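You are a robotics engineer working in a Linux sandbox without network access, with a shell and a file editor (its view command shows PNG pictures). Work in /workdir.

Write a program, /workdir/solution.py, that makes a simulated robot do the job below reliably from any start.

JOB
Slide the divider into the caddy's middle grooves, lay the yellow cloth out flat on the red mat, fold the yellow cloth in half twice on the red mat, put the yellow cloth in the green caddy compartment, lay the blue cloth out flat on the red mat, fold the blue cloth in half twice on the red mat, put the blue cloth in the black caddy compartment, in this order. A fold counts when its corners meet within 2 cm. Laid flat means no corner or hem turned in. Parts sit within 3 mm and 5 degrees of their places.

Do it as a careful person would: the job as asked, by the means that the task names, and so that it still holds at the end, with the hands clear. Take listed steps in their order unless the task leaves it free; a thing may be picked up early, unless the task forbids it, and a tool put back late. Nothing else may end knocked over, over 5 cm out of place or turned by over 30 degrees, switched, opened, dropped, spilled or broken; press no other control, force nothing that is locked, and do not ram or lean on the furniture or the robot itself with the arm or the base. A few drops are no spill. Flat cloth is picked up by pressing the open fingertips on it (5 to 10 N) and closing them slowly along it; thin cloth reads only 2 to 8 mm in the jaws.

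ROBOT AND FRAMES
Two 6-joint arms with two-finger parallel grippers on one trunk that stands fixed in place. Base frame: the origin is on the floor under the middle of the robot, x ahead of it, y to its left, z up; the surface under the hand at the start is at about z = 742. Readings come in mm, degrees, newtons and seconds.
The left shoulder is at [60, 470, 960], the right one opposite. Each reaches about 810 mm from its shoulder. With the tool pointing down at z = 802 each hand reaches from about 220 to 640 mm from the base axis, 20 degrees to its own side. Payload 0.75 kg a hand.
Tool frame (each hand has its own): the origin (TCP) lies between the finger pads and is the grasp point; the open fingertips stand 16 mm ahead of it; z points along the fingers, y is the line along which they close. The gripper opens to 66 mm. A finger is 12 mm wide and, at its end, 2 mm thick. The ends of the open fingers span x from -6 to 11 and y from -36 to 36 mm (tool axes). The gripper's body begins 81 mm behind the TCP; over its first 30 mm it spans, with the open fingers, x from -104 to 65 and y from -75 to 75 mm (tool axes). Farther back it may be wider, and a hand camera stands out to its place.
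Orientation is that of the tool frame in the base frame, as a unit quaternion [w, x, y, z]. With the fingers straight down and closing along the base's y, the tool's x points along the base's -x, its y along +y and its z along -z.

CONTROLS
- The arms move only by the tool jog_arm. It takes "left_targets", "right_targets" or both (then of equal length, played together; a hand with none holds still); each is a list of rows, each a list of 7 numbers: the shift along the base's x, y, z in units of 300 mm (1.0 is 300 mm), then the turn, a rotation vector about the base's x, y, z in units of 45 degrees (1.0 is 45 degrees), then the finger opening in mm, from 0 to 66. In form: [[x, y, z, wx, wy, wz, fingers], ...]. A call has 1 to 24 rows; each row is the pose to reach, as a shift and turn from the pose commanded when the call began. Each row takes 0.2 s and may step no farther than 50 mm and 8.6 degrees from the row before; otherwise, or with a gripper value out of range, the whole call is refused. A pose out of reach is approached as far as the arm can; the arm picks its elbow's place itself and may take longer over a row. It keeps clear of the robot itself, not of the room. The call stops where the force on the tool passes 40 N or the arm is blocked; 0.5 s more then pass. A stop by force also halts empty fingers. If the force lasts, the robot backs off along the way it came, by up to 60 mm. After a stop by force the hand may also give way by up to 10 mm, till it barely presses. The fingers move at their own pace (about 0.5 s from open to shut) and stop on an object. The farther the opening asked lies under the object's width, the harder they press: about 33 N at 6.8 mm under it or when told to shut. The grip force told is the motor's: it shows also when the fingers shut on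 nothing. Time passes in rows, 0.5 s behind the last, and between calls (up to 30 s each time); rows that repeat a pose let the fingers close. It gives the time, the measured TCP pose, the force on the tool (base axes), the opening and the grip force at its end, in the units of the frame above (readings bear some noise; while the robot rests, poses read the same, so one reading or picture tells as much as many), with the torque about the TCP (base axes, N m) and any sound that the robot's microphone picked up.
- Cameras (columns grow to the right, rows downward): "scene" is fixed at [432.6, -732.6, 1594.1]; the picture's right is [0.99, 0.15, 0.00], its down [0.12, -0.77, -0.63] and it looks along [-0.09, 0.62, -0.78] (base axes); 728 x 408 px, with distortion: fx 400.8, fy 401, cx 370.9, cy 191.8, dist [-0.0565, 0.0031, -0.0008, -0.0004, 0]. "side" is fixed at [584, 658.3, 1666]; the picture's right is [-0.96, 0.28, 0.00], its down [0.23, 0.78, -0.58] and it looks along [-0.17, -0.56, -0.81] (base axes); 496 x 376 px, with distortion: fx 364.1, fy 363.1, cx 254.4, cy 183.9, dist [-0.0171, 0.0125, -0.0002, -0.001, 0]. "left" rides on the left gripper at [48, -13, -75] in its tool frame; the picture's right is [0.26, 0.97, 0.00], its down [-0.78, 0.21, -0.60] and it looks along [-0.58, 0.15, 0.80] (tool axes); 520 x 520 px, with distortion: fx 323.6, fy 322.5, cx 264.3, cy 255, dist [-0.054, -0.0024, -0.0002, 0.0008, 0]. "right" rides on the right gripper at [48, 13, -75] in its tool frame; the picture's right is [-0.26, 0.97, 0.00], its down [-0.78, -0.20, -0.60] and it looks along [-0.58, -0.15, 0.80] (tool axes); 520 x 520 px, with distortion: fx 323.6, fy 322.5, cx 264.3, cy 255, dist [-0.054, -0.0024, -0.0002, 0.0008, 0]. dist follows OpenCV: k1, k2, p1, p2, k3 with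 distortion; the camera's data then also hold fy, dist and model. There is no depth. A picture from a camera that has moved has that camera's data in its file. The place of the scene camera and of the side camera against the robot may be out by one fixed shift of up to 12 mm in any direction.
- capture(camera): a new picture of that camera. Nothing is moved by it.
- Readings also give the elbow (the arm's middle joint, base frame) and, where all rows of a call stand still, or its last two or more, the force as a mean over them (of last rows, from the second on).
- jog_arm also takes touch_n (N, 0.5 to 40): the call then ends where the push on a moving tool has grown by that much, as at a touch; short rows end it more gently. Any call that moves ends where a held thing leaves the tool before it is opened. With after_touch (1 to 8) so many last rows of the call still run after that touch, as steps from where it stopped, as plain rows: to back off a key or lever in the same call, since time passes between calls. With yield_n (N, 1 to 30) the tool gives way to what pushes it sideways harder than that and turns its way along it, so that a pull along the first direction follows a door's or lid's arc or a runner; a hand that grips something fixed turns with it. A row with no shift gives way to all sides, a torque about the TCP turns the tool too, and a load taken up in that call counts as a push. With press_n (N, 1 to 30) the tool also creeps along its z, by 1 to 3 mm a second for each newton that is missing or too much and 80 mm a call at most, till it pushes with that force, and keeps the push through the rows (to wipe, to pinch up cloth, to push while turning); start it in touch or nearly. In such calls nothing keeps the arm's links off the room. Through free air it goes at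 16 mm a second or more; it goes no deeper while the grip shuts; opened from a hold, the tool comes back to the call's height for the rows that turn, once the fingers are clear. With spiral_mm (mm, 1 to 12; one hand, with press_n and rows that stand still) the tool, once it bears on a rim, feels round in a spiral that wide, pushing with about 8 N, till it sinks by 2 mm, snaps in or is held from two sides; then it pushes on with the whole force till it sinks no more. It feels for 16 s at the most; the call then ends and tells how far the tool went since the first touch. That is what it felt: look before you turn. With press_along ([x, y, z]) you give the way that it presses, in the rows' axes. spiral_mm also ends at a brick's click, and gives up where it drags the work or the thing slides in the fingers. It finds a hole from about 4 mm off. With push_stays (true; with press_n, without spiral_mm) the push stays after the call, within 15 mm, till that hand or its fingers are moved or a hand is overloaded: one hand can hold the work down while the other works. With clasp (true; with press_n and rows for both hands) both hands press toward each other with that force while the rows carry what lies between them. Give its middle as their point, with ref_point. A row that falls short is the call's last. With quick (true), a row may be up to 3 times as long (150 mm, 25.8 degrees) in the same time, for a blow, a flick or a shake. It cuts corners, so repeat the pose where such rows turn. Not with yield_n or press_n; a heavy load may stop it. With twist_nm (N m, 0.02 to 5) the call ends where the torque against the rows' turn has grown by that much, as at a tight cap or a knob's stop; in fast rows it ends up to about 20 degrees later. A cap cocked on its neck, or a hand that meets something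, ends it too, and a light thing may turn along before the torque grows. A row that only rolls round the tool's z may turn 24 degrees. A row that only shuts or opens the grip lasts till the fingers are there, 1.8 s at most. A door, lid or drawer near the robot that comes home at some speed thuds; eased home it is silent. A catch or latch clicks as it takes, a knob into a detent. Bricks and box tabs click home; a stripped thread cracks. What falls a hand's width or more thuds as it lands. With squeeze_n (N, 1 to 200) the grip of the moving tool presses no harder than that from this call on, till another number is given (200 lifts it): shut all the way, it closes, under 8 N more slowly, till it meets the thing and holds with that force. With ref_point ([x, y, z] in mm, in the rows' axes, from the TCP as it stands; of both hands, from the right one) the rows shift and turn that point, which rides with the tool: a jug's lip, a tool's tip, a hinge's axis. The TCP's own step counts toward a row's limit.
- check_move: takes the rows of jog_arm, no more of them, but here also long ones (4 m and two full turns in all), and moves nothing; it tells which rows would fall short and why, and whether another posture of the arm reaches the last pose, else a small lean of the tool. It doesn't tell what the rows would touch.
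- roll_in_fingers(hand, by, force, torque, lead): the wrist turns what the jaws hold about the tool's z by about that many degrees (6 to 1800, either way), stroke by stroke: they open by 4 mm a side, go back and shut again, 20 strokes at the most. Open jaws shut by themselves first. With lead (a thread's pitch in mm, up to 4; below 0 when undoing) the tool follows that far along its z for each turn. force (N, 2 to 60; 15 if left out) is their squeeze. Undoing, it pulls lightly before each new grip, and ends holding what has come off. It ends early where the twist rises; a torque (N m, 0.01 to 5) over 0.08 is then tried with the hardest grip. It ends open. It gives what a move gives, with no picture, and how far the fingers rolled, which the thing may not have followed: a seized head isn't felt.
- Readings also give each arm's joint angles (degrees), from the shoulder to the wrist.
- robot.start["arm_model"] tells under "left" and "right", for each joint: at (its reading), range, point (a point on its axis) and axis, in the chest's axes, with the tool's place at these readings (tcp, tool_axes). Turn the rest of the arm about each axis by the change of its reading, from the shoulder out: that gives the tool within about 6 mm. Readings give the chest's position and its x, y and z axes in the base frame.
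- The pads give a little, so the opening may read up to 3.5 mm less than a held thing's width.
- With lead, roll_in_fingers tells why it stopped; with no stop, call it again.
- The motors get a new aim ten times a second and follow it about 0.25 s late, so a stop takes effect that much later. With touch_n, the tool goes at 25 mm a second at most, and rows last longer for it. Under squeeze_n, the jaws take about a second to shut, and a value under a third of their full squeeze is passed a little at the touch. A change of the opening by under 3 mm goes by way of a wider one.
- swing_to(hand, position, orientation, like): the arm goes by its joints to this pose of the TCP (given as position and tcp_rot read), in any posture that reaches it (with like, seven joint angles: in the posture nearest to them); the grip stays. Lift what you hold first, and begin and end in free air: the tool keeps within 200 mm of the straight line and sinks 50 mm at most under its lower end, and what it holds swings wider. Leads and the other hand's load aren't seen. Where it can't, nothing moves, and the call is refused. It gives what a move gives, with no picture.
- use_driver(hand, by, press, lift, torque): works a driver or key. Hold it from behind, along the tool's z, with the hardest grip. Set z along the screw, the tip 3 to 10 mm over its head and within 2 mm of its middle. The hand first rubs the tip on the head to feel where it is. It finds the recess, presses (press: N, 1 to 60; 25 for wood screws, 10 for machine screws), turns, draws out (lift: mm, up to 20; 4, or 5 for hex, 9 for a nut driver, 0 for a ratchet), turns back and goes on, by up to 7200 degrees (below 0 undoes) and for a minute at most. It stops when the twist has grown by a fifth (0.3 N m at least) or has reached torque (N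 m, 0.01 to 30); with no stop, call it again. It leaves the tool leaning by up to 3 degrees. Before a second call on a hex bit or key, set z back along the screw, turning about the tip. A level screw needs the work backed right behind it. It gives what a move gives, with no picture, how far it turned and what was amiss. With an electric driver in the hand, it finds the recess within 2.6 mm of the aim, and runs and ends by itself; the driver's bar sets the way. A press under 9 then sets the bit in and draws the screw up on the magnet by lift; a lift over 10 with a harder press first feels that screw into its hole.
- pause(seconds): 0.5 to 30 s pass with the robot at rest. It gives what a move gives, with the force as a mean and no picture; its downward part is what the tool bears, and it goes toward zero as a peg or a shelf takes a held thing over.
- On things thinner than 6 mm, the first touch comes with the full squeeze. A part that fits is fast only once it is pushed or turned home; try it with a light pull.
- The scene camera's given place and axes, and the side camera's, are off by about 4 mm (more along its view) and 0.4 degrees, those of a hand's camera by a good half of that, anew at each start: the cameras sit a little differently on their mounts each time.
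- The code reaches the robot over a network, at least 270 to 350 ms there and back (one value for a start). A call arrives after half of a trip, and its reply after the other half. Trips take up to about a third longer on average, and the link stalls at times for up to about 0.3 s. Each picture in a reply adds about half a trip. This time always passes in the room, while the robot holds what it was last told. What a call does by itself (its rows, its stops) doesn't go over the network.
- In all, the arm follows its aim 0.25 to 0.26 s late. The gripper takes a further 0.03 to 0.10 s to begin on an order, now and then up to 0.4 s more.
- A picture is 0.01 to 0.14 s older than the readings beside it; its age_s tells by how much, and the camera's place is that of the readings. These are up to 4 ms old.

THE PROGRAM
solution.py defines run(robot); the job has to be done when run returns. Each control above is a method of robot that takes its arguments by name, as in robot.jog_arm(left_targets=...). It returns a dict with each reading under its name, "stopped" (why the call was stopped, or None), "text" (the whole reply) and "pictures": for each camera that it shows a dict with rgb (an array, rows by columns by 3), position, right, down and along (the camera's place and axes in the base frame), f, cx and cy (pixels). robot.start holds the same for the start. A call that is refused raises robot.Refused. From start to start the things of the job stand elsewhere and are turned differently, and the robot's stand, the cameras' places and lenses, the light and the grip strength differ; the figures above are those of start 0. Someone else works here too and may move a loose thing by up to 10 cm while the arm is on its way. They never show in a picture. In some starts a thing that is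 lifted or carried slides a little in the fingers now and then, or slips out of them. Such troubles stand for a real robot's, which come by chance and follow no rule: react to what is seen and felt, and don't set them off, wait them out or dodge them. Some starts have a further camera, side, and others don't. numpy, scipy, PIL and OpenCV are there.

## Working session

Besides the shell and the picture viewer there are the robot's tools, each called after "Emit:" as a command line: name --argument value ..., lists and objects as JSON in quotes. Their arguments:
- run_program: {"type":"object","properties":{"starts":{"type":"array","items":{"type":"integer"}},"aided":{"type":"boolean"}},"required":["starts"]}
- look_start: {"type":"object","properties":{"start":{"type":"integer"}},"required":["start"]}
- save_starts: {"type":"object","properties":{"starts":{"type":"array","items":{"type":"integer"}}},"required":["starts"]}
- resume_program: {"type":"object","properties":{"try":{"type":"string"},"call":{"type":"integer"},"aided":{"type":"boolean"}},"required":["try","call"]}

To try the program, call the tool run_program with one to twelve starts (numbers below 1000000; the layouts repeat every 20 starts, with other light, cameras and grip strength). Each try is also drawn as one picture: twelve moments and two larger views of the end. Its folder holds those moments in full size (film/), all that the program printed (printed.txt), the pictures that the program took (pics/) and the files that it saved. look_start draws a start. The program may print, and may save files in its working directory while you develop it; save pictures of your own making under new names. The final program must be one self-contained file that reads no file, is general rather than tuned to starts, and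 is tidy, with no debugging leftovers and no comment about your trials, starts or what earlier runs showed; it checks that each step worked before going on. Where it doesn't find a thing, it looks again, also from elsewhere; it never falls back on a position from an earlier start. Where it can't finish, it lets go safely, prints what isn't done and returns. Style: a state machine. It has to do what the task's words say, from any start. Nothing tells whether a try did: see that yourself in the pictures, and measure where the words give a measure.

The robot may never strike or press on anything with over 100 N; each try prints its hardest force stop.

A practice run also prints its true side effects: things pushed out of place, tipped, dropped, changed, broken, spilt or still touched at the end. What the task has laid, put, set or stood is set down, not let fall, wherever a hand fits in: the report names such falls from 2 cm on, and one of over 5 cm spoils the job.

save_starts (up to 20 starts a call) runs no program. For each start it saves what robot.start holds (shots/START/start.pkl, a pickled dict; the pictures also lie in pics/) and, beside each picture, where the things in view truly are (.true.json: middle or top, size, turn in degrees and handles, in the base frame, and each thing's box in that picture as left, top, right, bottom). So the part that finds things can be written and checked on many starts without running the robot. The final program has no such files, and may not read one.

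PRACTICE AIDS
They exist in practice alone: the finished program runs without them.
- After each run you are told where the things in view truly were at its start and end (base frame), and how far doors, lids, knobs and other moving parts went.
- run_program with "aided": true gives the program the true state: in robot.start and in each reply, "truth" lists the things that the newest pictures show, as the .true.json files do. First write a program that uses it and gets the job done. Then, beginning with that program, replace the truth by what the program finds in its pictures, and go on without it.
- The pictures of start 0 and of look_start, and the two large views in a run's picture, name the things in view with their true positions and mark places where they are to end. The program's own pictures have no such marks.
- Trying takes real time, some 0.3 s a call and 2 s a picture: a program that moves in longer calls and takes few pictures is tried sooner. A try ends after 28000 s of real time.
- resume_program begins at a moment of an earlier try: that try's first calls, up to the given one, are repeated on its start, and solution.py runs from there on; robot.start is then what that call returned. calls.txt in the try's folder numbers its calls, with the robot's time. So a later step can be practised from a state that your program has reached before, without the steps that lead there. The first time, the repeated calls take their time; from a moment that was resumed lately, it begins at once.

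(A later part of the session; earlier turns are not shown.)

View /workdir/pics/o.png

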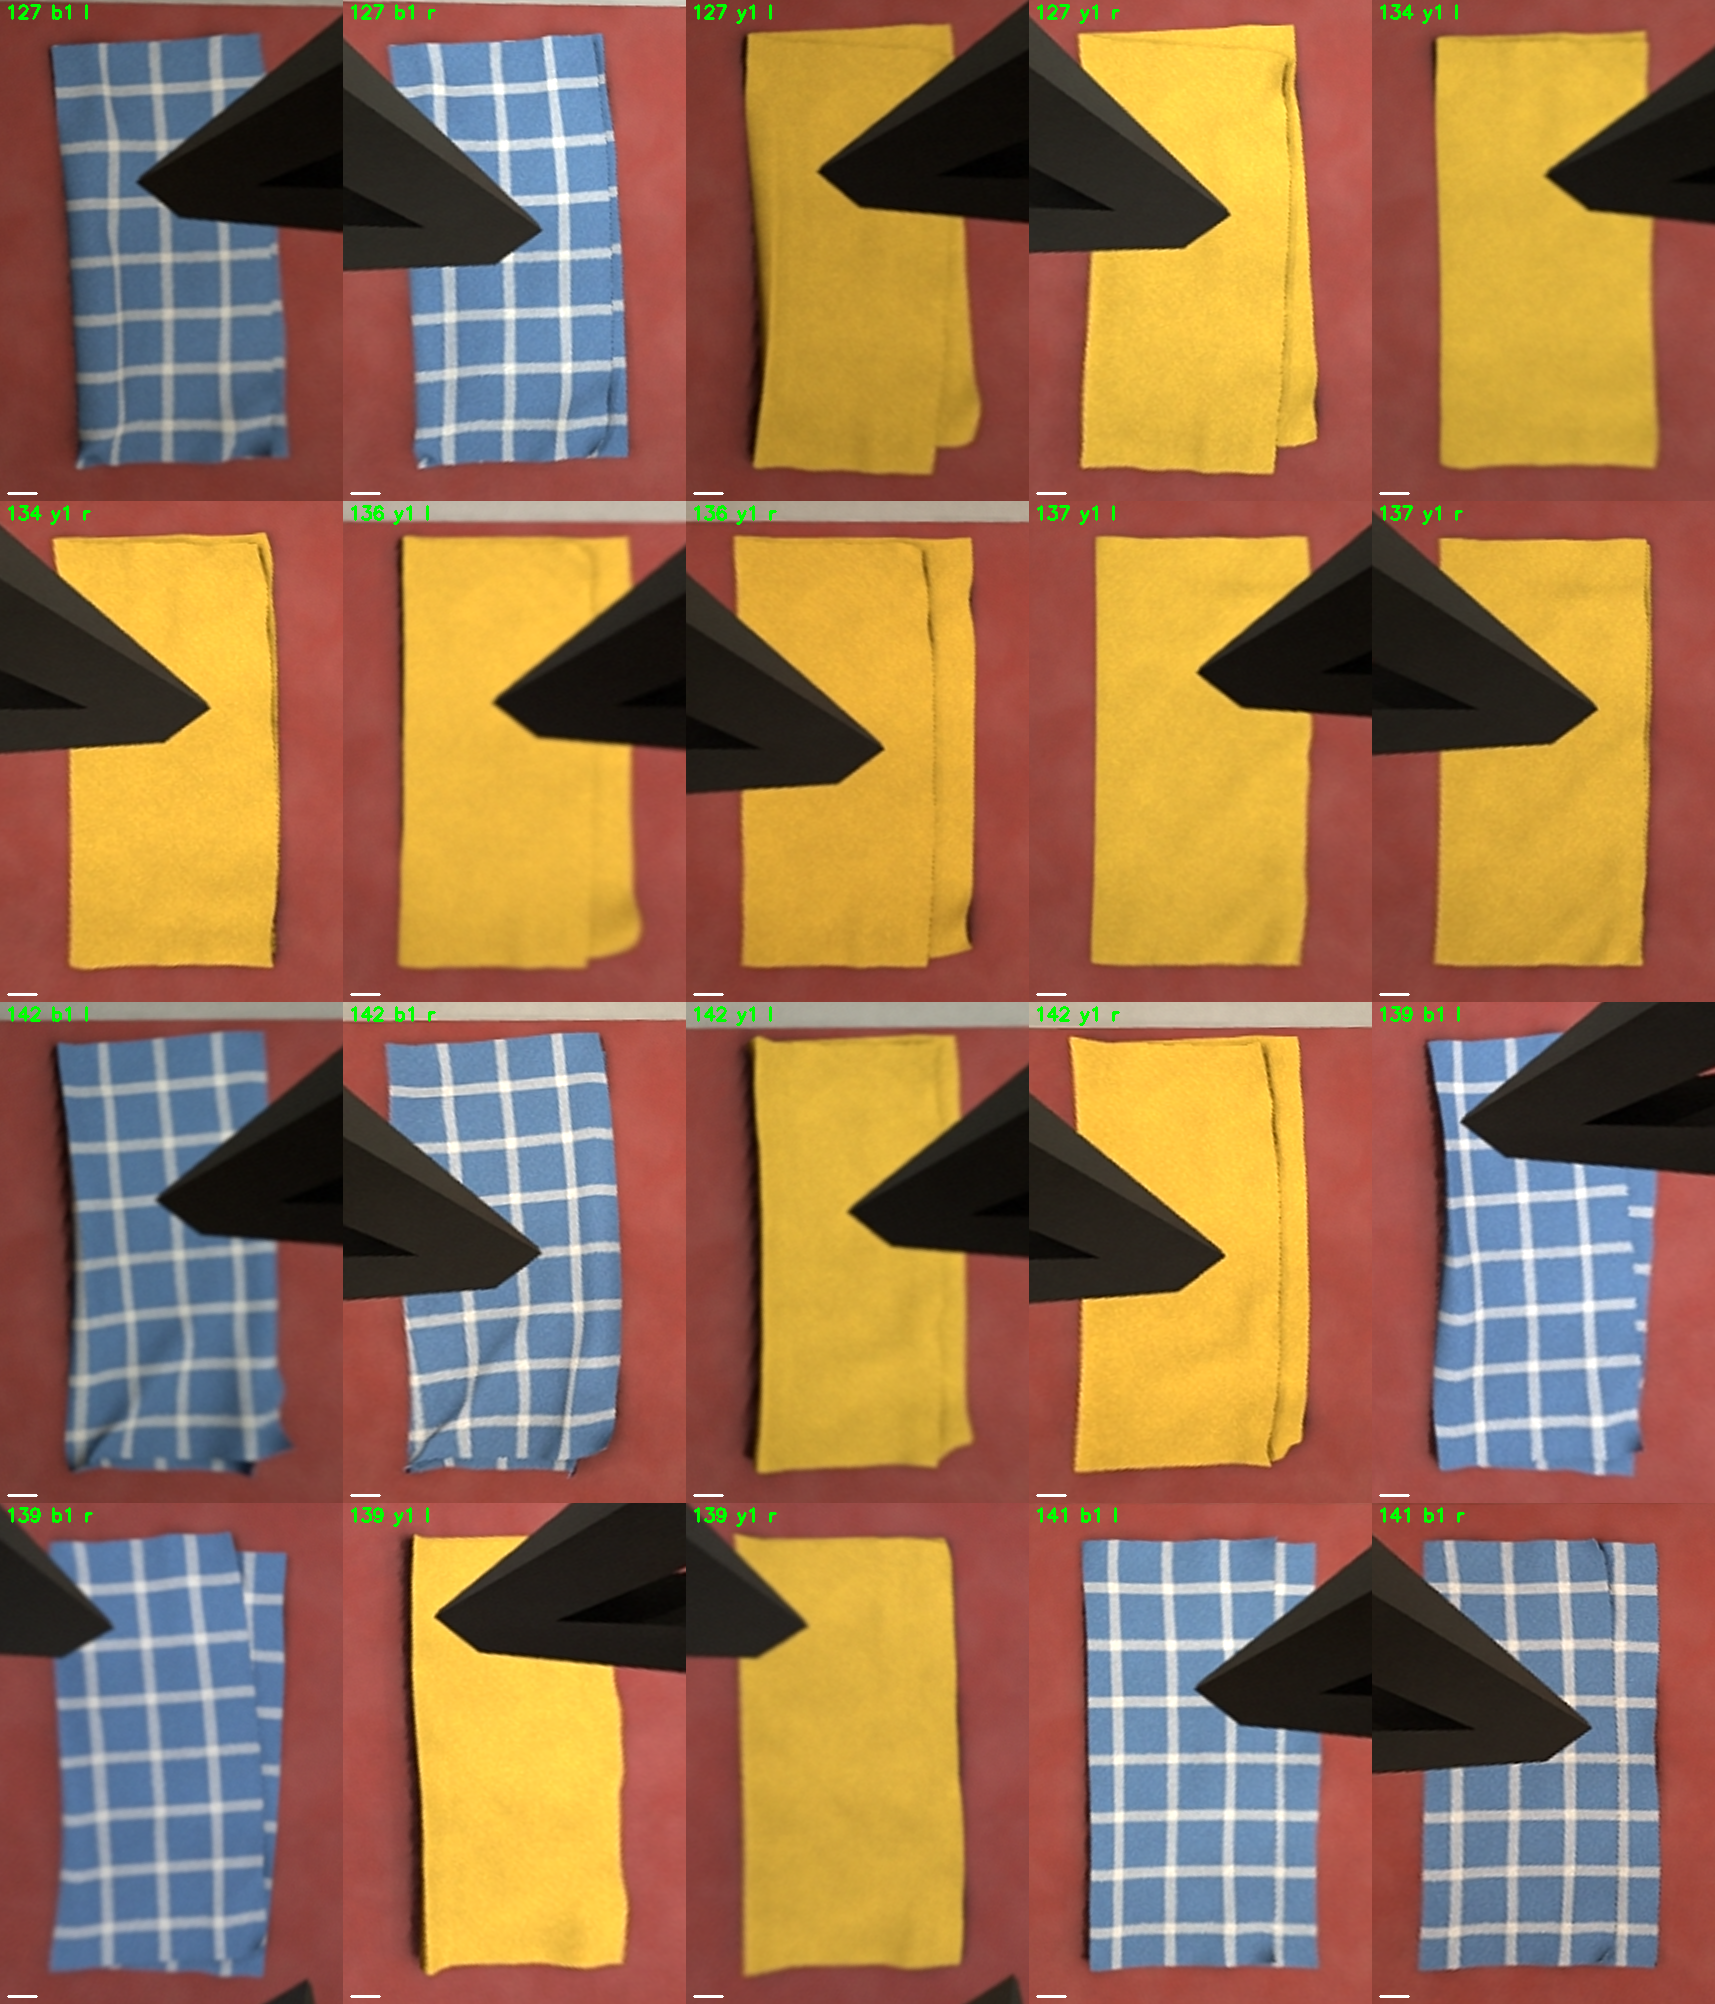

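```bash
cd /workdir/runs; ls | cut -d_ -f1 | uniq -c | tail -6; python3 - <<'E'
import glob,re
for run in ('020','021','022'):
  for f in sorted(glob.glob(run+'_start*/trace.txt')):
    out=[];hand=None;prev=None;park=''
    for l in open(f):
        m=re.match(r'#\d+ (\w):draw_out\d+ +(park)? ?t=.*?\| (\w) tip',l)
        if m:
            if m.group(2): park+='P' if hand is None else 'p'
            else: hand=m.group(3)
        m=re.match(r'== (\w):(\w+?)(\d+) -> (\w+) .*?real=\d+(.*)',l)
        if m:
            if m.group(2)=='take_tail' and prev=='draw_out':
                nums=re.findall(r'-?\d+\.?\d*',m.group(5).replace('float64',''))
                out.append('%s%s%s:%s'%(m.group(1),hand.upper(),park,nums[-1] if nums else '-')); hand=None;park=''
            elif m.group(2)=='take_any': out.append('|');hand=None;park=''
            elif m.group(2)=='take_neighbour': out.append('n')
            prev=m.group(2)
    print(f[:12],' '.join(out))
E
sed -n 1,40p ../src/d2_wood_sight.py
```

```text
     12 017
      1 018
      1 019
     12 020
     12 021
     12 022
020_start108 | yLP:288 yR:331 yRP:302 yRP:337 n |
020_start109 | yLP:281 yR:322 n | | yRP:291 yL:351 yLP:346 yLP:368 yLP:359 yLP:360 yLP:352 yLP:365 | yRP:-
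020_start110 | yLP:293 yR:307 yRP:332 yRP:343 n |
020_start111 | yLp:267 yR:169 yRP:233 yRP:241 n yLp:219 | yLP:- yLP:175 yLP:- yLP:- yLP:- yLP:186 yRP:-
020_start112 | yLP:293 yR:316 n |
020_start113 | yLp:276 yR:333 yRP:346 yRP:358 n | yRP:377 n | yRp:295
020_start114 | yLP:284 yR:279 yRP:316 yRP:317 yRP:268 yRP:277 yRP:309 n
020_start115 | yLP:290 yR:273 yRP:318 yRP:330 yRP:332 n
020_start116 | yLP:278 yLP:279 yLP:261 yLP:241 yR:351 n
020_start117 | yLP:286 yR:327 yRP:344 yRP:326 yRP:337 n | yRP:302 yRP:322 yL:307 yLP:297 yLP:334 n
020_start118 | yLP:270 yR:306 yRP:330 yRP:336 yRP:304 n | yRP:334 yL:333 yLP:333 yLP:289 yLP:353 yLP:340 yLP:329 yLP:-
020_start119 | yLp:284 yR:303 yRP:327 yRP:303 yRP:289 yRP:301 yRP:294 n | yRp:268 yRP:298 yRP:296 yL:-
021_start120 | yLp:237 yR:306 yRP:323 yRP:305 yRP:219 yRP:251 n
021_start121 | yLp:229 yR:273 yRP:300 yRP:289 yRP:261 yRP:261 yRP:311 yRP:278 n
021_start122 | yLp:241 yR:261 yRP:327 n | yRP:339 yL:280 n | yRP:231 yRP:202
021_start123 | yLp:190 yLP:- yLP:- yLP:- yLP:194 yLP:186 yLP:- | yLp:301 yLP:300 yLP:269 yLP:248 yLP:255 yLP:282 yLP:261 yR:279 yRP:244 yRP:260 n
021_start124 | yLp:232 yR:318 yRP:302 yRP:325 yRP:237 yRP:274 n | yRp:315 yRP:294 yRP:283 yL:275
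021_start125 | yLp:236 yR:249 yRP:313 n | yRP:203 yRP:- yRP:172 yRP:292 yRP:264 yRP:238 yRP:227 | yRp:- yRP:- yRP:233 yRP:181
021_start126 | yLp:248 yR:293 yRP:324 n | yRP:310 yRP:284 yL:276 n
021_start127 
021_start128 | yLp:227 yR:305 yRP:324 n | bLp:-
021_start129 | yLp:- yLP:219 yR:311 yRP:310 yRP:252 yRP:289 yRP:278 n
021_start130 | yLp:240 yR:310 n yLP:290 yLP:212 yLP:323 yLP:316 yLP:315 yLP:287 yLP:252 n yRP:334 n yLP:306 yLP:294 yLP:334 yLP:313 yLP:309 yLP:227 n
021_start131 | yLp:249 yR:304 yRP:298 yRP:333 n | yRp:239 yRP:197 yRP:150 | yRp:222 yL:262 yLP:178 yLP:252 n
022_start127 | bLp:342 n | yLp:342 n
022_start132 | yLp:363 yLP:353 n | yLP:- yLP:212 yR:242 yRP:-
022_start133 | yLp:348 n yRp:347 yRP:364 n | yRp:264 | | | | | |
022_start134 | yLp:343 n | yRP:275 yL:252 n yRP:199 yRP:208 yRP:219 yRP:220 n yLP:160
022_start135 | yLp:332 n | bLp:337 bLP:334 bLP:316 n
022_start136 | yLp:357 n | bLp:330 bLP:342 bLP:335 n
022_start137 | yLp:270 n yRP:241 n | yLp:231 yRP:328 n yLP:324 yLP:-
022_start138 | bLp:337 bLP:338 bLP:340 n bRP:302 bRP:290
022_start139 | bLp:342 n | yLp:331 n
022_start140 | bLp:340 n | bRp:241 bLP:247 n bRp:224 bRP:214 n bLp:236 bLP:257 n bRp:248 bRP:270
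022_start141 | bLp:342 n | yLp:336 n
022_start142 | bLp:336 n | yLp:312 yLP:352 n


# ---------------------------------------------------------------- the caddy and the divider as seen

class Block(Frame):
    """A wooden thing with an oblong top, placed by fitting its edges to pictures.

    Its x runs along its length. Rise and slope tell how far its top is off its usual height.
    """

    HALF = TOP = HUES = None
    LOW = np.array([130.0, -700.0])
    CELL, CELLS = 3.0, (210, 300)

    def __init__(self, numbers):
        super().__init__(numbers[:2], numbers[2])
        self.numbers = np.array(numbers, float)
        self.rise, self.slope = numbers[3:]

    def points(self, local):
        return super().points(local) + UP * (self.rise + local[:, :1] * math.tan(math.radians(self.slope)))

    def edges(self, camera):
        """Pieces of the outline as a camera at that place sees it: two ends and the way outward."""
        for axis in (0, 1):
            for sign in (1, -1):
                if sign * camera[axis] < self.HALF[axis] + 4:
                    outward, along = sign * np.eye(2)[axis], np.eye(2)[1 - axis] * (self.HALF - 1.5)
                    yield at(outward * self.HALF - along, self.TOP), at(outward * self.HALF + along, self.TOP), outward

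    @classmethod
    def search(cls, views):
        """The place where the shape of the top best matches the colour seen at its height."""
        cells = np.stack(np.meshgrid(*map(np.arange, cls.CELLS), indexing="ij"), axis=-1)
        points = np.concatenate([cls.LOW + cls.CELL * cells, np.full((*cls.CELLS, 1), cls.TOP)], axis=-1)
        seen = [view.colours_at(points) for view in views]
        share = sum(one.is_brown(*cls.HUES) for one in seen) / np.maximum(sum(one.bright > 0 for one in seen), 1)
        reach = np.arange(-85, 86) * cls.CELL
        offsets = np.stack(np.meshgrid(reach, reach, indexing="ij"), axis=-1)
        matches = []
```

```bash
cd /workdir; sed -n 75,135p src/d2_wood_sight.py
```

```text
            def misses(numbers):
                return np.concatenate([((view.project(type(self)(numbers).points(local)) - edge) * outward).sum(axis=1)
                                       for view, (local, edge, outward, _) in zip(views, marks)])

            if len(misses(block.numbers)) < 20:
                return None
            block = type(self)(optimize.least_squares(
                lambda x: np.r_[misses(x), (x - self.numbers) * prior], block.numbers,
                loss="cauchy", f_scale=reach / 4).x)
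        good = np.abs(misses(block.numbers)) < 1.2
        return block if good.sum() > share * sum(mark[3] for mark in marks) else None

    @classmethod
    def find(cls, views, near=None):
        return near and near.fitted(views) or cls.search(views).fitted(views)


class Caddy(Block):
    HALF, TOP, HUES = np.array([212.0, 107.0]), 782.0, (0.43, 0.66)
    FLOOR, WALL, STRIP, COMPARTMENT = 747.0, 6.0, 12.0, 108.0

    def edges(self, camera):
        yield from super().edges(camera)
        inner = self.HALF[1] - self.WALL
        for side in (1, -1):
            yield at((side * self.STRIP, -80), self.FLOOR), at((side * self.STRIP, 80), self.FLOOR), (side, 0)
            if side * camera[1] > inner:
                for end in (1, -1):
                    yield at((end * 30, side * inner), self.TOP), at((end * 190, side * inner), self.TOP), (0, -side)

    def greenness(self, views, side):
        spots = np.stack(np.meshgrid(side * np.arange(20, 200, 3), np.arange(-92, 92, 3), self.FLOOR), axis=-1)
        points = self.points(spots.reshape(-1, 3)).reshape(*spots.shape[:2], 3)
        return sum(view.colours_at(points).is_green().sum() for view in views)


class Divider(Block):
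    HALF, TOP, HUES = np.array([99.5, 3.0]), 795.0, (0.2, 0.44)
    HEIGHT, TOP_WIDTH = 50.0, 4.85

    @classmethod
    def in_fingers(cls, view, pose):
        """How high a held divider's top stands above the TCP, by its width in the hand's picture, or None."""
        spots = np.stack(np.broadcast_arrays(np.arange(18.0, 46, 0.5)[:, None], np.arange(-14, 13, 0.2), -10), axis=-1)
        line = view.project(pose.position + spots.reshape(-1, 3) @ pose.matrix.T).reshape(*spots.shape[:2], 2)
        brown = view.sample(view.is_brown(*cls.HUES).astype(np.float32), line)
        step = np.repeat([-1, 0, 1], [6, 1, 6]) / 6
        first = ndimage.correlate1d(brown, step, axis=1).argmax(axis=1)
        beyond = np.arange(line.shape[1]) - first[:, None]
        darkening = -ndimage.correlate1d(view.sample(view.bright, line), step, axis=1)
        second = np.argmax(darkening * (beyond > 14) * (beyond < 46), axis=1)
        across = unit(line[0, -1] - line[0, 0]) * np.ones((len(line), 1))
        sides = []
        for place in (first, second):
            edge = line[np.arange(len(line)), place]
            ray = view.local_rays(edge + view.edge_offsets(edge, across)[:, None] * across) @ view.axes @ pose.matrix
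            sides.append(ray[:, 1] / ray[:, 2])
        heights = (pose.position - view.position) @ pose.matrix[:, 2] - cls.TOP_WIDTH / np.maximum(sides[1] - sides[0], 0.01)
        height = float(np.median(heights))
        return height if np.mean(np.abs(heights - height) < 4) > 0.55 and -16 < height < 26 else None
```

```bash
cd /workdir; cat dev/fake_states.py dev/fake.py dev/charts.py dev/flow.py; sed -n 1,120p src/b_view.py
```

```text
import sys; sys.path.insert(0,'/workdir/dev')
import fake, os
for i in map(int, sys.argv[1:]):
    d='/tmp/fake_start%d'%i; os.makedirs(d,exist_ok=True); os.chdir(d)
    if os.path.exists('trace.txt'): os.remove('trace.txt')
    g={'__name__':'solution'}; exec(compile(open('/workdir/solution.py').read(),'/workdir/solution.py','exec'),g)
    np=g['np']; cv2=g['cv2']
    R=lambda x0,x1,y0,y1:[(x0,y0),(x1,y0),(x1,y1),(x0,y1)]
    once=R(-130,166,-40,108) if i%3 else R(-110,38,-148,148)
    once=R(-122,174,-58,96)
    shapes={'inspect1':R(-150,-20,250,380),'take_any1':R(-150,-20,250,380),'take_tail1':[(220,130),(-60,0),(-80,-80),(-70,-105),(10,-130)],'take_tail2':[(220,130),(-40,0),(-50,-100),(50,-110)],'take_tail3':[(220,-130),(-60,0),(-90,100),(10,130)][::-1],'take_neighbour1':[(-120,-160),(90,40),(-120,240)],
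      'inspect2':R(-70,200,-145,145),'smooth1':R(-70,200,-145,145),'inspect3':R(-124,140,-148,148),'inspect4':R(-100,176,-148,148),'inspect5':[(-124,-148),(172,-148),(172,123),(147,148),(-124,148)],'inspect6':R(-124,172,-148,148),'fold_once1':R(-124,172,-148,148),'check_once1':once,'fold_twice1':once,'check_twice1':R(-84,68,-75,78),'stow1':R(-84,68,-75,78),'check_stowed1':R(-190,-10,-495,-305),'fetch1':R(-190,-10,-495,-305)}
    def init(c, mat, colour, views, z=0):
        c.mat = mat; m = np.zeros(c.HIGH - c.LOW, np.uint8); p=np.array(shapes.get(g['STATE'][0][2:],R(0,10,0,10)))+[400,0]-mat.origin-c.LOW
        cv2.fillPoly(m,[p[:,::-1].round().astype(np.int32)],1); c.mask=m>0; c.bare = ~c.mask; c.area = c.mask.sum(); c.middle=mat.world(np.argwhere(c.mask).mean(axis=0) + c.LOW)
    g['Chart'].__init__=init
    def work(j): j.caddy=g['Caddy']([*j.mat.world([5,-405]),0,0,0]); j.green_side=-1; return True
    g['DividerJob'].work=work; g['ClothJob'].LIMITS['search']=1
    g['run'](fake.Fake(i)); print(); os.system('cut -c1-250 trace.txt | grep -E "%s"' % os.environ.get('G','==|Error'))
"""A kinematic stand-in that only checks the calls' form."""
import pickle, sys, os, numpy as np
from scipy.spatial.transform import Rotation as Rt
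class Refused(Exception): pass
class Fake:
    Refused = Refused
    def __init__(s, i):
        import json, glob
        s.start = pickle.load(open(f'/workdir/shots/{i}/start.pkl', 'rb'))
        s.start['truth'] = json.load(open(f'/workdir/shots/{i}/pics/000_scene.true.json'))['things']
        s.r = {k: v for k, v in s.start.items() if k not in ('pictures', 'arm_model')}
    def capture(s, camera): return dict(pictures={camera: dict(s.start['pictures'][camera])}, stopped=None)
    def jog_arm(s, **kw):
        r = dict(s.r); ns = set()
        for h in ('left', 'right'):
            if h + '_targets' not in kw: continue
            T = np.array(kw[h + '_targets']); ns.add(len(T)); assert 1 <= len(T) <= 24
            P = np.vstack([np.zeros(3), T[:, :3] * 300]); R = Rt.from_rotvec(np.vstack([np.zeros(3), T[:, 3:6] * 45]), degrees=True)
            assert np.linalg.norm(np.diff(P, axis=0), axis=1).max() <= 50, 'step'
            assert np.degrees((R[1:] * R[:-1].inv()).magnitude()).max() <= 8.6, np.degrees((R[1:] * R[:-1].inv()).magnitude())
            r[h + '_position'] = list(np.array(r[h + '_position']) + P[-1]); w, x, y, z = r[h + '_tcp_rot']
            x, y, z, w = (R[-1] * Rt.from_quat([x, y, z, w])).as_quat(); r[h + '_tcp_rot'] = [w, x, y, z]; r[h + '_opening'] = max(T[-1, 6], 1.3)
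        assert len(ns) == 1
        r['clock'] += 0.85 + 0.2 * ns.pop(); s.r = r; r['text'] = ''
        for h in ('left', 'right'): r[h + '_gripper_force'] = 30
        return r
if __name__ == '__main__':
    for i in map(int, sys.argv[1:]):
        d = f'/tmp/fake_start{i}'; os.makedirs(d, exist_ok=True); os.chdir(d)
        if os.path.exists('trace.txt'): os.remove('trace.txt')
        g = {'__name__': 'solution'}; exec(compile(open('/workdir/solution.py').read(), '/workdir/solution.py', 'exec'), g)
        if os.environ.get('SQUARE'):
            def init(c, mat, colour, views, z=0):
                c.mat = mat; c.mask = np.zeros(c.HIGH - c.LOW, bool); x0, x1, y0, y1 = eval(os.environ['SQUARE']); c.mask[x0 - c.LOW[0]:x1 - c.LOW[0], y0 - c.LOW[1]:y1 - c.LOW[1]] = 1; c.bare = ~c.mask; c.area = c.mask.sum()
            g['Chart'].__init__ = init
        g['run'](Fake(i))
        print(i, open('trace.txt').read().splitlines()[-1][:150])
import sys; sys.path.insert(0,'/workdir/dev')
from lib import *
import re
def pinches(run, state):
    """fingertip pairs where the hands came down in that state"""
    out=[]; lines=[l for l in open(run+'/trace.txt') if (' '+state+' ') in l and 'pinch' in l]
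    for l in lines[1:2]:
        for m in re.finditer(r'\| (\w) tip\[([^\]]*)\] aim\S*.*? yaw(-?\d+).*? o([\d.]+)', l):
            tip=np.array(m.group(2).split(),float)[:2]; d=toward(float(m.group(3))+90)*float(m.group(4))/2
            out+= [tip+d, tip-d]
    ops=re.findall(r' o([\d.]+) g(\d+)', lines[-1]) if lines else []
    return out, ' '.join('%s/%s'%o for o in ops)
def chart_img(run, state, crop=(60,560,0,500), scale=0.62, sub='see', marks_from=None):
    vs=[view_of(p) for k,p,r in caps(run) if r['tag'].startswith(state+' ') and re.search(sub, r['tag'])]
    if not vs: return None
    ch=Chart(mat_of(run),'yellow' if state[0]=='y' else 'blue',vs); marks,ops=pinches(run,marks_from or state)
    im=draw_chart(ch,vs,1.0,marks)
    im=im[crop[0]:crop[1], im.shape[1]-crop[3]:im.shape[1]-crop[2]].copy()
    cv2.putText(im,'%s %s %d %s'%(run.split('start')[-1],state[2:].replace('take_','')[:4]+state[-1],ch.area//1000,ops),(5,26),0,0.9,(255,255,255),2)
    return cv2.resize(im,None,fx=scale,fy=scale,interpolation=cv2.INTER_AREA)
def states(run): return [l.split()[1] for l in open(run+'/trace.txt') if l.startswith('==')]
if __name__=='__main__':
    ims=[]
    for k in eval(sys.argv[2]):
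        run='/workdir/runs/%s_start%d'%(sys.argv[1],k)
        for st in states(run):
            if any(re.search(t,st) for t in sys.argv[3].split(',')):
                im=chart_img(run,st,scale=float(sys.argv[5]) if len(sys.argv)>5 else 0.62)
                if im is not None: ims.append(im)
    grid(ims,int(sys.argv[4]),'/workdir/pics/o.png')
import sys,re,glob
run=sys.argv[1]
ks=eval(sys.argv[2]) if len(sys.argv)>2 else sorted(int(d.split('start')[-1]) for d in glob.glob('/workdir/runs/%s_start*'%run))
for k in ks:
    out=[];last=None
    for l in open('/workdir/runs/%s_start%d/trace.txt'%(run,k)):
        if l.startswith('=='):
            m=re.match(r'== (\w):(\S+) -> (\S+) t=(\d+) real=(\d+) ?(.*)',l)
            if not m: out.append(l[3:].strip()); continue
            name=m.group(2).replace('take_','').replace('inspect','I').replace('draw_out','draw').replace('neighbour','nb').replace('smooth','sm')
            out.append((m.group(1).upper()+': ' if m.group(1)!=last else '')+name+('('+m.group(6).strip()+')' if m.group(6).strip() else '')); last=m.group(1); t=m.group(4),m.group(5)
        elif 'Error' in l: out.append(l.strip())
    print(k,' '.join(out),'t=%s real=%s'%t)


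# ---------------------------------------------------------------- pictures

def disc(radius):
    return cv2.getStructuringElement(cv2.MORPH_ELLIPSE, (2 * radius + 1, 2 * radius + 1))


def morph(mask, operation, radius):
    return cv2.morphologyEx(mask.astype(np.uint8), operation, disc(radius)) > 0


def largest_part(mask):
    labels, count = ndimage.label(mask)
    return labels == 1 + np.bincount(labels.ravel())[1:].argmax() if count else mask


class Colours:
    """Log ratios of red and of blue to green, and the brightness."""

    def __init__(self, red, blue, bright):
        self.red, self.blue, self.bright = red, blue, bright

    def is_mat(self):
        return (self.red > 0.42) & (self.blue > -0.26) & (self.blue < 0.2) & (self.bright > 38)

    def is_table(self):
        return (np.abs(self.red) < 0.16) & (np.abs(self.blue) < 0.14) & (self.bright > 72)

    def is_yellow(self):
        return (self.blue < -0.8) & (self.red < 0.55) & (self.red > 0.05) & (self.bright > 35)

    def is_blue(self):
        return (self.blue > 0.13) & (self.red < -0.08) & (self.bright > 34)

    def is_green(self):
        return (self.red < -0.17) & (self.blue < -0.1) & (self.bright > 35)

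    def is_brown(self, low, high):
        """Whether the hue lies in a range, on a scale from red at 0 to yellow at 1."""
        red, blue = np.exp(self.red), np.exp(self.blue)
        hue = (1 - blue) / np.maximum(red - blue, 1e-3)
        return (hue > low) & (hue < high) & (self.red - self.blue > 0.3) & (self.bright > 30)


class View(Colours):
    """A picture, its camera's pose, and its colours freed of the camera's cast."""

    MAT_TINT = np.array([0.70, -0.04])

    def __init__(self, picture, cast=None):
        self.rgb = np.asarray(picture["rgb"]).astype(np.float32)
        self.height, self.width = self.rgb.shape[:2]
        self.position = np.array(picture["position"], float)
        axes = np.array([picture["right"], picture["down"], picture["along"]], float)
        self.axes = Rotation.from_matrix(axes).as_matrix()
        self.focal = np.array([picture["f"], picture.get("fy", picture["f"])], float)
        self.centre = np.array([picture["cx"], picture["cy"]], float)
        self.dist = np.array(picture.get("dist", np.zeros(5)), float)
        smooth = cv2.GaussianBlur(self.rgb, (0, 0), 0.8) + 2.0
        tint = np.log(smooth[..., [0, 2]] / smooth[..., [1]])
        mat = (tint[..., 0] > 0.48) & (np.abs(tint[..., 1] + 0.12) < 0.22) & (smooth[..., 0] > 60)
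        self.cast = np.median(tint[mat], axis=0) - self.MAT_TINT if cast is None and mat.sum() > 3000 else cast
        tint -= (0.03, -0.08) if self.cast is None else self.cast
        super().__init__(tint[..., 0], tint[..., 1], smooth.max(axis=2))
        self.clear = np.pad(np.ones((self.height - 6, self.width - 6), np.uint8), 3)

    def project(self, points):
        local = (np.atleast_2d(points) - self.position) @ self.axes.T
        depth = np.maximum(local[:, 2], 1.0)
        x, y = local[:, 0] / depth, local[:, 1] / depth
        k1, k2, p1, p2, k3 = self.dist
        r2 = np.minimum(x * x + y * y, 3.0)
        radial = 1 + r2 * (k1 + r2 * (k2 + r2 * k3))
        u = x * radial + 2 * p1 * x * y + p2 * (r2 + 2 * x * x)
        v = y * radial + p1 * (r2 + 2 * y * y) + 2 * p2 * x * y
        pixels = np.c_[u, v] * self.focal + self.centre
        pixels[(local[:, 2] < 1.0) | (r2 >= 3.0)] = -1e4
        return pixels

    def local_rays(self, pixels):
        matrix = np.array([[self.focal[0], 0, self.centre[0]], [0, self.focal[1], self.centre[1]], [0, 0, 1]])
        flat = cv2.undistortPoints(np.asarray(pixels, float).reshape(-1, 1, 2), matrix, self.dist).reshape(-1, 2)
        return np.c_[flat, np.ones(len(flat))]

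    def on_plane(self, pixels, z):
        rays = self.local_rays(pixels) @ self.axes
        reach = (z - self.position[2]) / np.minimum(rays[:, 2], -1e-3)
        return self.position[:2] + rays[:, :2] * reach[:, None]

    def inside(self, pixels, margin=0):
        return ((pixels >= margin) & (pixels <= [self.width - 1 - margin, self.height - 1 - margin])).all(axis=-1)

    def sample(self, image, pixels):
        pixels = np.asarray(pixels, float)
        return ndimage.map_coordinates(image, [pixels[..., 1], pixels[..., 0]], order=1, mode="nearest")

    def correct(self, shift, turned, pivot):
        """Move the camera with a rigid motion about a pivot."""
        self.position = pivot + shift + turned @ (self.position - pivot)
        self.axes = self.axes @ turned.T

    def colours_at(self, points):
        """The colours seen at a grid of points, black where the picture does not show them."""
        pixels = self.project(points.reshape(-1, 3)).astype(np.float32).reshape(*points.shape[:2], 2)
        return Colours(*(cv2.remap(layer.astype(np.float32), pixels, None, cv2.INTER_LINEAR)
                         for layer in (self.red, self.blue, self.bright * self.clear)))

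    def blank_out(self, points):
        """Disregard the part of the picture that a convex body with these corners covers."""
        local = (points - self.position) @ self.axes.T
        pixels = local[:, :2] / np.maximum(local[:, 2:], 3) * self.focal + self.centre
        cv2.fillConvexPoly(self.clear, cv2.convexHull(np.clip(pixels, -3000, 3000).astype(np.int32)), 0)

    def edge_offsets(self, pixels, outward):
        """How far outward from these pixels, to a fraction, one colour gives way to another."""
        steps = np.arange(-3.5, 3.6, 0.5)
        line = pixels[:, None] + steps[None, :, None] * outward[:, None]
        colours = np.stack([self.sample(self.rgb[..., k], line) for k in range(3)], axis=-1)
        inner = colours[:, :2].mean(axis=1, keepdims=True)
```

```bash
cd /workdir/dev; ls -la e1[0-9].py src_v*/f_* ; python3 flow.py 017 | sed 's/np.float64//g' | grep -o "^[0-9]*\|fold_once.*" | cut -c1-260; grep -n "def fold_twice" -A28 src_v2/f_cloth_job.py src_v1/f*.py | cut -c1-170 | head -90
```

```text
-rw-r--r-- 1 agent agent  6105 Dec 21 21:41 e10.py
-rw-r--r-- 1 agent agent   629 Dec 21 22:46 e11.py
-rw-r--r-- 1 agent agent   678 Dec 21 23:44 e12.py
-rw-r--r-- 1 agent agent  1654 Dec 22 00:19 e13.py
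-rw-r--r-- 1 agent agent   234 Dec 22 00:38 e14.py
-rw-r--r-- 1 agent agent  3158 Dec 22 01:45 e15.py
-rw-r--r-- 1 agent agent  1775 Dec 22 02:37 e16.py
-rw-r--r-- 1 agent agent  2455 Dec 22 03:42 e17.py
-rw-r--r-- 1 agent agent 20047 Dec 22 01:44 src_v2/f_cloth_job.py
-rw-r--r-- 1 agent agent 21567 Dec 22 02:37 src_v3/f_cloth_job.py
-rw-r--r-- 1 agent agent 23222 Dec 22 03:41 src_v4/f_cloth_job.py
100
101
fold_once1 check_once1(44.5k [143 296 145 297] b[3 5 3 3]) fold_twice1 check_twice1(28.0k [166 149 184 154] b[ 9 10 46 14]) I5(27k [223 196 141 145] m61 r30) any2 draw2 tail2 nb2 draw3 tail3 nb3 I6(54k [238 205 246 353] m85 r36) any3 draw4 tail4 nb4 draw5 tail
102
fold_once1 check_once1(44.0k [143 294 142 296] b[ 8 39  3  3]) fold_twice1 check_twice1(29.1k [158 158 159 144] b[ 9 21 19 27]) stow1 check_stowed1(28.1k [157 224  58 237] b[11  9  4 31]) fetch1 I5(18k [113 251 125 122] m25 r23) any2 draw2 tail2 I6(19k [ 99 12
103
104
fold_once1 check_once1(43.9k [142 294 124 298] b[ 3 20  3  4]) fold_twice1 check_twice1(27.5k [137 116 186 161] b[10 15 29 55]) I6(29k [182 169 199 153] m38 r30) any2 draw2 tail2 I7(21k [124 162 181 137] m34 r19) any3 draw3 tail3 nb2 I8(64k [271 316 240 184] m
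105
106
107
fold_once1 check_once1(44.7k [137 298 147 296] b[3 7 3 5]) fold_twice1 check_twice1(28.8k [136 159 157 195] b[ 3 21 27 44]) I8(28k [229 211 160 146] m72 r27) any2 draw2 tail2 nb2 draw3 tail3 nb3 I9(78k [281 294 270 279] m11 r10) sm2 CLOCK I10 t=622 real=2048
108
109
fold_once1 check_once1(44.7k [140 294 146 298] b[4 4 3 6]) fold_twice1 check_twice1(25.4k [134 173 140 143] b[ 3 36  4  7]) CLOCK I12 t=698 real=2181
110
fold_once1 check_once1(45.8k [154 292 142 300] b[15  5  4  5]) fold_twice1 check_twice1(22.2k [133 169 125 151] b[10 17  3  6]) I10(22k [130 150 139 174] m14 r15) any2 draw3 tail3 I11(14k [117 186 111 106] m30 r15) any3 draw4 CLOCK tail4 t=625 real=1971
111
src_v2/f_cloth_job.py:316:    def fold_twice(self):
src_v2/f_cloth_job.py-317-        """The same across the doubled cloth, whose open side is taken by its edge."""
src_v2/f_cloth_job.py-318-        rig, shape = self.rig, Folded(self.chart)
src_v2/f_cloth_job.py-319-        hem, crease = shape.middles[1], shape.middles[3]
src_v2/f_cloth_job.py-320-        inward = unit(crease - hem)
src_v2/f_cloth_job.py-321-        right = edge_pinch(rig, "right", hem, inward, V['bite'], V['tilt'])
src_v2/f_cloth_job.py-322-        if right is None:
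src_v2/f_cloth_job.py-323-            return "inspect"
src_v2/f_cloth_job.py-324-        shift, tip = inward * (right.grip / 2 + 5), at(crease - 20 * inward, MAT_Z + 3)
src_v2/f_cloth_job.py-325-        for lean in range(18, 40, 3):
src_v2/f_cloth_job.py-326-            left = Pose(tip, heading(inward), -lean * inward, PINCH).with_tip_at(tip)
src_v2/f_cloth_job.py-327-            if rig.clearance({"left": left, "right": right.but(by=at(shift, 0))}) > 6:
src_v2/f_cloth_job.py-328-                break
src_v2/f_cloth_job.py-329-        span = length(crease - hem) - 20 - V['bite'] + V['stretch2']
src_v2/f_cloth_job.py-330-        if not (self.pinch_crease({"left": left, "right": right}, {"right": shift})
src_v2/f_cloth_job.py-331-                and lay(rig, np.array([V['end'], -10]), 90, span, 140, V['travel'], 15, 25)):
src_v2/f_cloth_job.py-332-            return self.start_again()
src_v2/f_cloth_job.py-333-        let_go(rig, HANDS, 22, MAT_Z + 10, (-10, 0), 22)
src_v2/f_cloth_job.py-334-        return "check_twice"
src_v2/f_cloth_job.py-335-
src_v2/f_cloth_job.py-336-    def check_twice(self):
src_v2/f_cloth_job.py-337-        if not self.see_mat(x=0, y=150, z=930, yaw=90):
src_v2/f_cloth_job.py-338-            return "inspect"
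src_v2/f_cloth_job.py-339-        return "stow" if Folded(self.chart).sides.max() < 166 else "inspect"
src_v2/f_cloth_job.py-340-
src_v2/f_cloth_job.py-341-    def stow(self):
src_v2/f_cloth_job.py-342-        """Lift the packet by the middle of its last crease, and lay it into the compartment."""
src_v2/f_cloth_job.py-343-        rig, shape = self.rig, Folded(self.chart)
src_v2/f_cloth_job.py-344-        rig.move({"left": lookout(rig, self.mat, "left")})grep: src_v1/f*.py: No such file or directory
```

```bash
cd /workdir/dev; cat e14.py; grep -n "^V = \|^V=" src_v2/*.py; rm -f ../pics/o.png; python3 flat.py 017 "[101,102,104,107,109,110]" "check_twice" 6 130 130 0.85 2>&1 | tail -3; cp ../pics/o.png ../pics/o1.png; python3 flat.py 022 "[127,135,136,139,141,142]" "check_twice" 6 130 130 0.85 2>&1 | tail -3; python3 -c "
import cv2,numpy as np
a=cv2.imread('../pics/o1.png');b=cv2.imread('../pics/o.png');cv2.imwrite('../pics/o.png',np.vstack([a,b]))"; grep "fold_twice1" ../runs/017_start101/trace.txt | cut -c1-290
```

```text
watching('check_once', [(1, 60), (2, 120)])
def experiment(robot):
    k = start_number(robot) % 12
    V.update(stretch2=[18, 30][k % 2], bite=[35, 27][k // 2 % 2])
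    global CLOCK; CLOCK = 620
    say('variant', V)
    _run(robot)
src_v2/e1_handling.py:116:V = dict(stretch=18, stretch2=25, bite=35, tilt=3.5, travel=195, end=345)
#148 y:fold_twice1 pinch_crease t=296.6 n24   | l tip[405.4 195.  935.9] aim[409.4 195.  935.2] yaw33 lean[  3. -19.] F[ 6. -3. -0.] o53.7 g0 | r tip[ 500.3 -100.7  883.1] aim[ 499.5 -100.5  876.8] yaw42 lean[6. 4.] F[ 7.  5. -3.] o53.2 g0
#149 y:fold_twice1 pinch_crease t=300.2 n14   | l tip[414.6  95.5 849.3] aim[417.9  89.1 845.3] yaw100 lean[  6. -31.] F[-4.  4.  1.] o47.9 g0 | r tip[435.6 -24.4 854.6] aim[439.  -25.3 842.8] yaw10 lean[1. 3.] F[-8. -9.  0.] o48.3 g0
#152 y:fold_twice1 pinch_crease.pinch.pinch.touch_down t=303.5 n3   | l tip[418.2  88.2 768.8] aim[418.4  88.7 767.7] yaw100 lean[  5. -33.] F[-4.  2.  2.] o47.9 g0 | r tip[440.7 -22.8 767.5] aim[439.  -25.3 764.8] yaw10 lean[0. 4.] F[0. 0. 1.] o48.3 g0
#153 y:fold_twice1 pinch_crease.pinch.pinch.touch_down t=305.2 n3   | l tip[420.   87.6 748.7] aim[419.1  90.5 746.9] yaw99 lean[  5. -33.] F[-1.  1.  3.] o47.9 g0 | r tip[437.2 -27.3 744.9] aim[437.7 -27.  743.8] yaw10 lean[-1.  4.] F[-1. -0.  2.] o48.3 g0
#154 y:fold_twice1 pinch_crease.pinch.pinch t=309.0 n14   | l tip[424.1  83.3 746.1] aim[420.   87.6 748.7] yaw100 lean[  6. -35.] F[-2.  1. 10.] o5.8 g20 | r tip[434.7   0.7 743.2] aim[422.   10.1 744.9] yaw9 lean[-0.  4.] F[-4. -9.  8.] o2.2 g5
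#155 y:fold_twice1 pinch_crease.pinch.pinch t=310.6 n3   | r tip[434.4   3.1 743. ] aim[434.7   0.7 743.2] yaw9 lean[-0.  4.] F[ -5. -10.   8.] o1.3 g27
PINCH y:fold_twice1 True [('left', 5.8, 20.2), ('right', 1.3, 27.1)]
#158 y:fold_twice1 lay t=314.6 n10   | l tip[534.1  51.3 901.4] aim[538.4  48.2 915.9] yaw91 lean[ -2. -24.] F[-12.   7.  -2.] o1.6 g8 | r tip[527.4 -61.7 905.3] aim[540.  -68.8 916.9] yaw2 lean[-1. 25.] F[-11.  -7.  -0.] o1.2 g27
#161 y:fold_twice1 lay t=319.1 n11   | l tip[344.8  48.4 754.5] aim[344.2  49.  752.9] yaw92 lean[ 16. -25.] F[ 4. -7. -4.] o1.6 g9 | r tip[342.9 -68.4 754.5] aim[345.6 -70.5 752.7] yaw3 lean[15. 25.] F[ 3.  8. -5.] o1.3 g27
#164 y:fold_twice1 let_go.let_go t=322.9 n6   | l tip[323.8  92.  819. ] aim[322.5  88.4 821. ] yaw92 lean[ 15. -24.] F[ 2. -5. -3.] o22.0 g0 | r tip[ 324.2 -112.4  822.3] aim[ 322.2 -109.6  821. ] yaw2 lean[15. 24.] F[ 4.  5. -4.] o22.4 g0
== y:fold_twice1 -> check_twice t=323 real=885 
```

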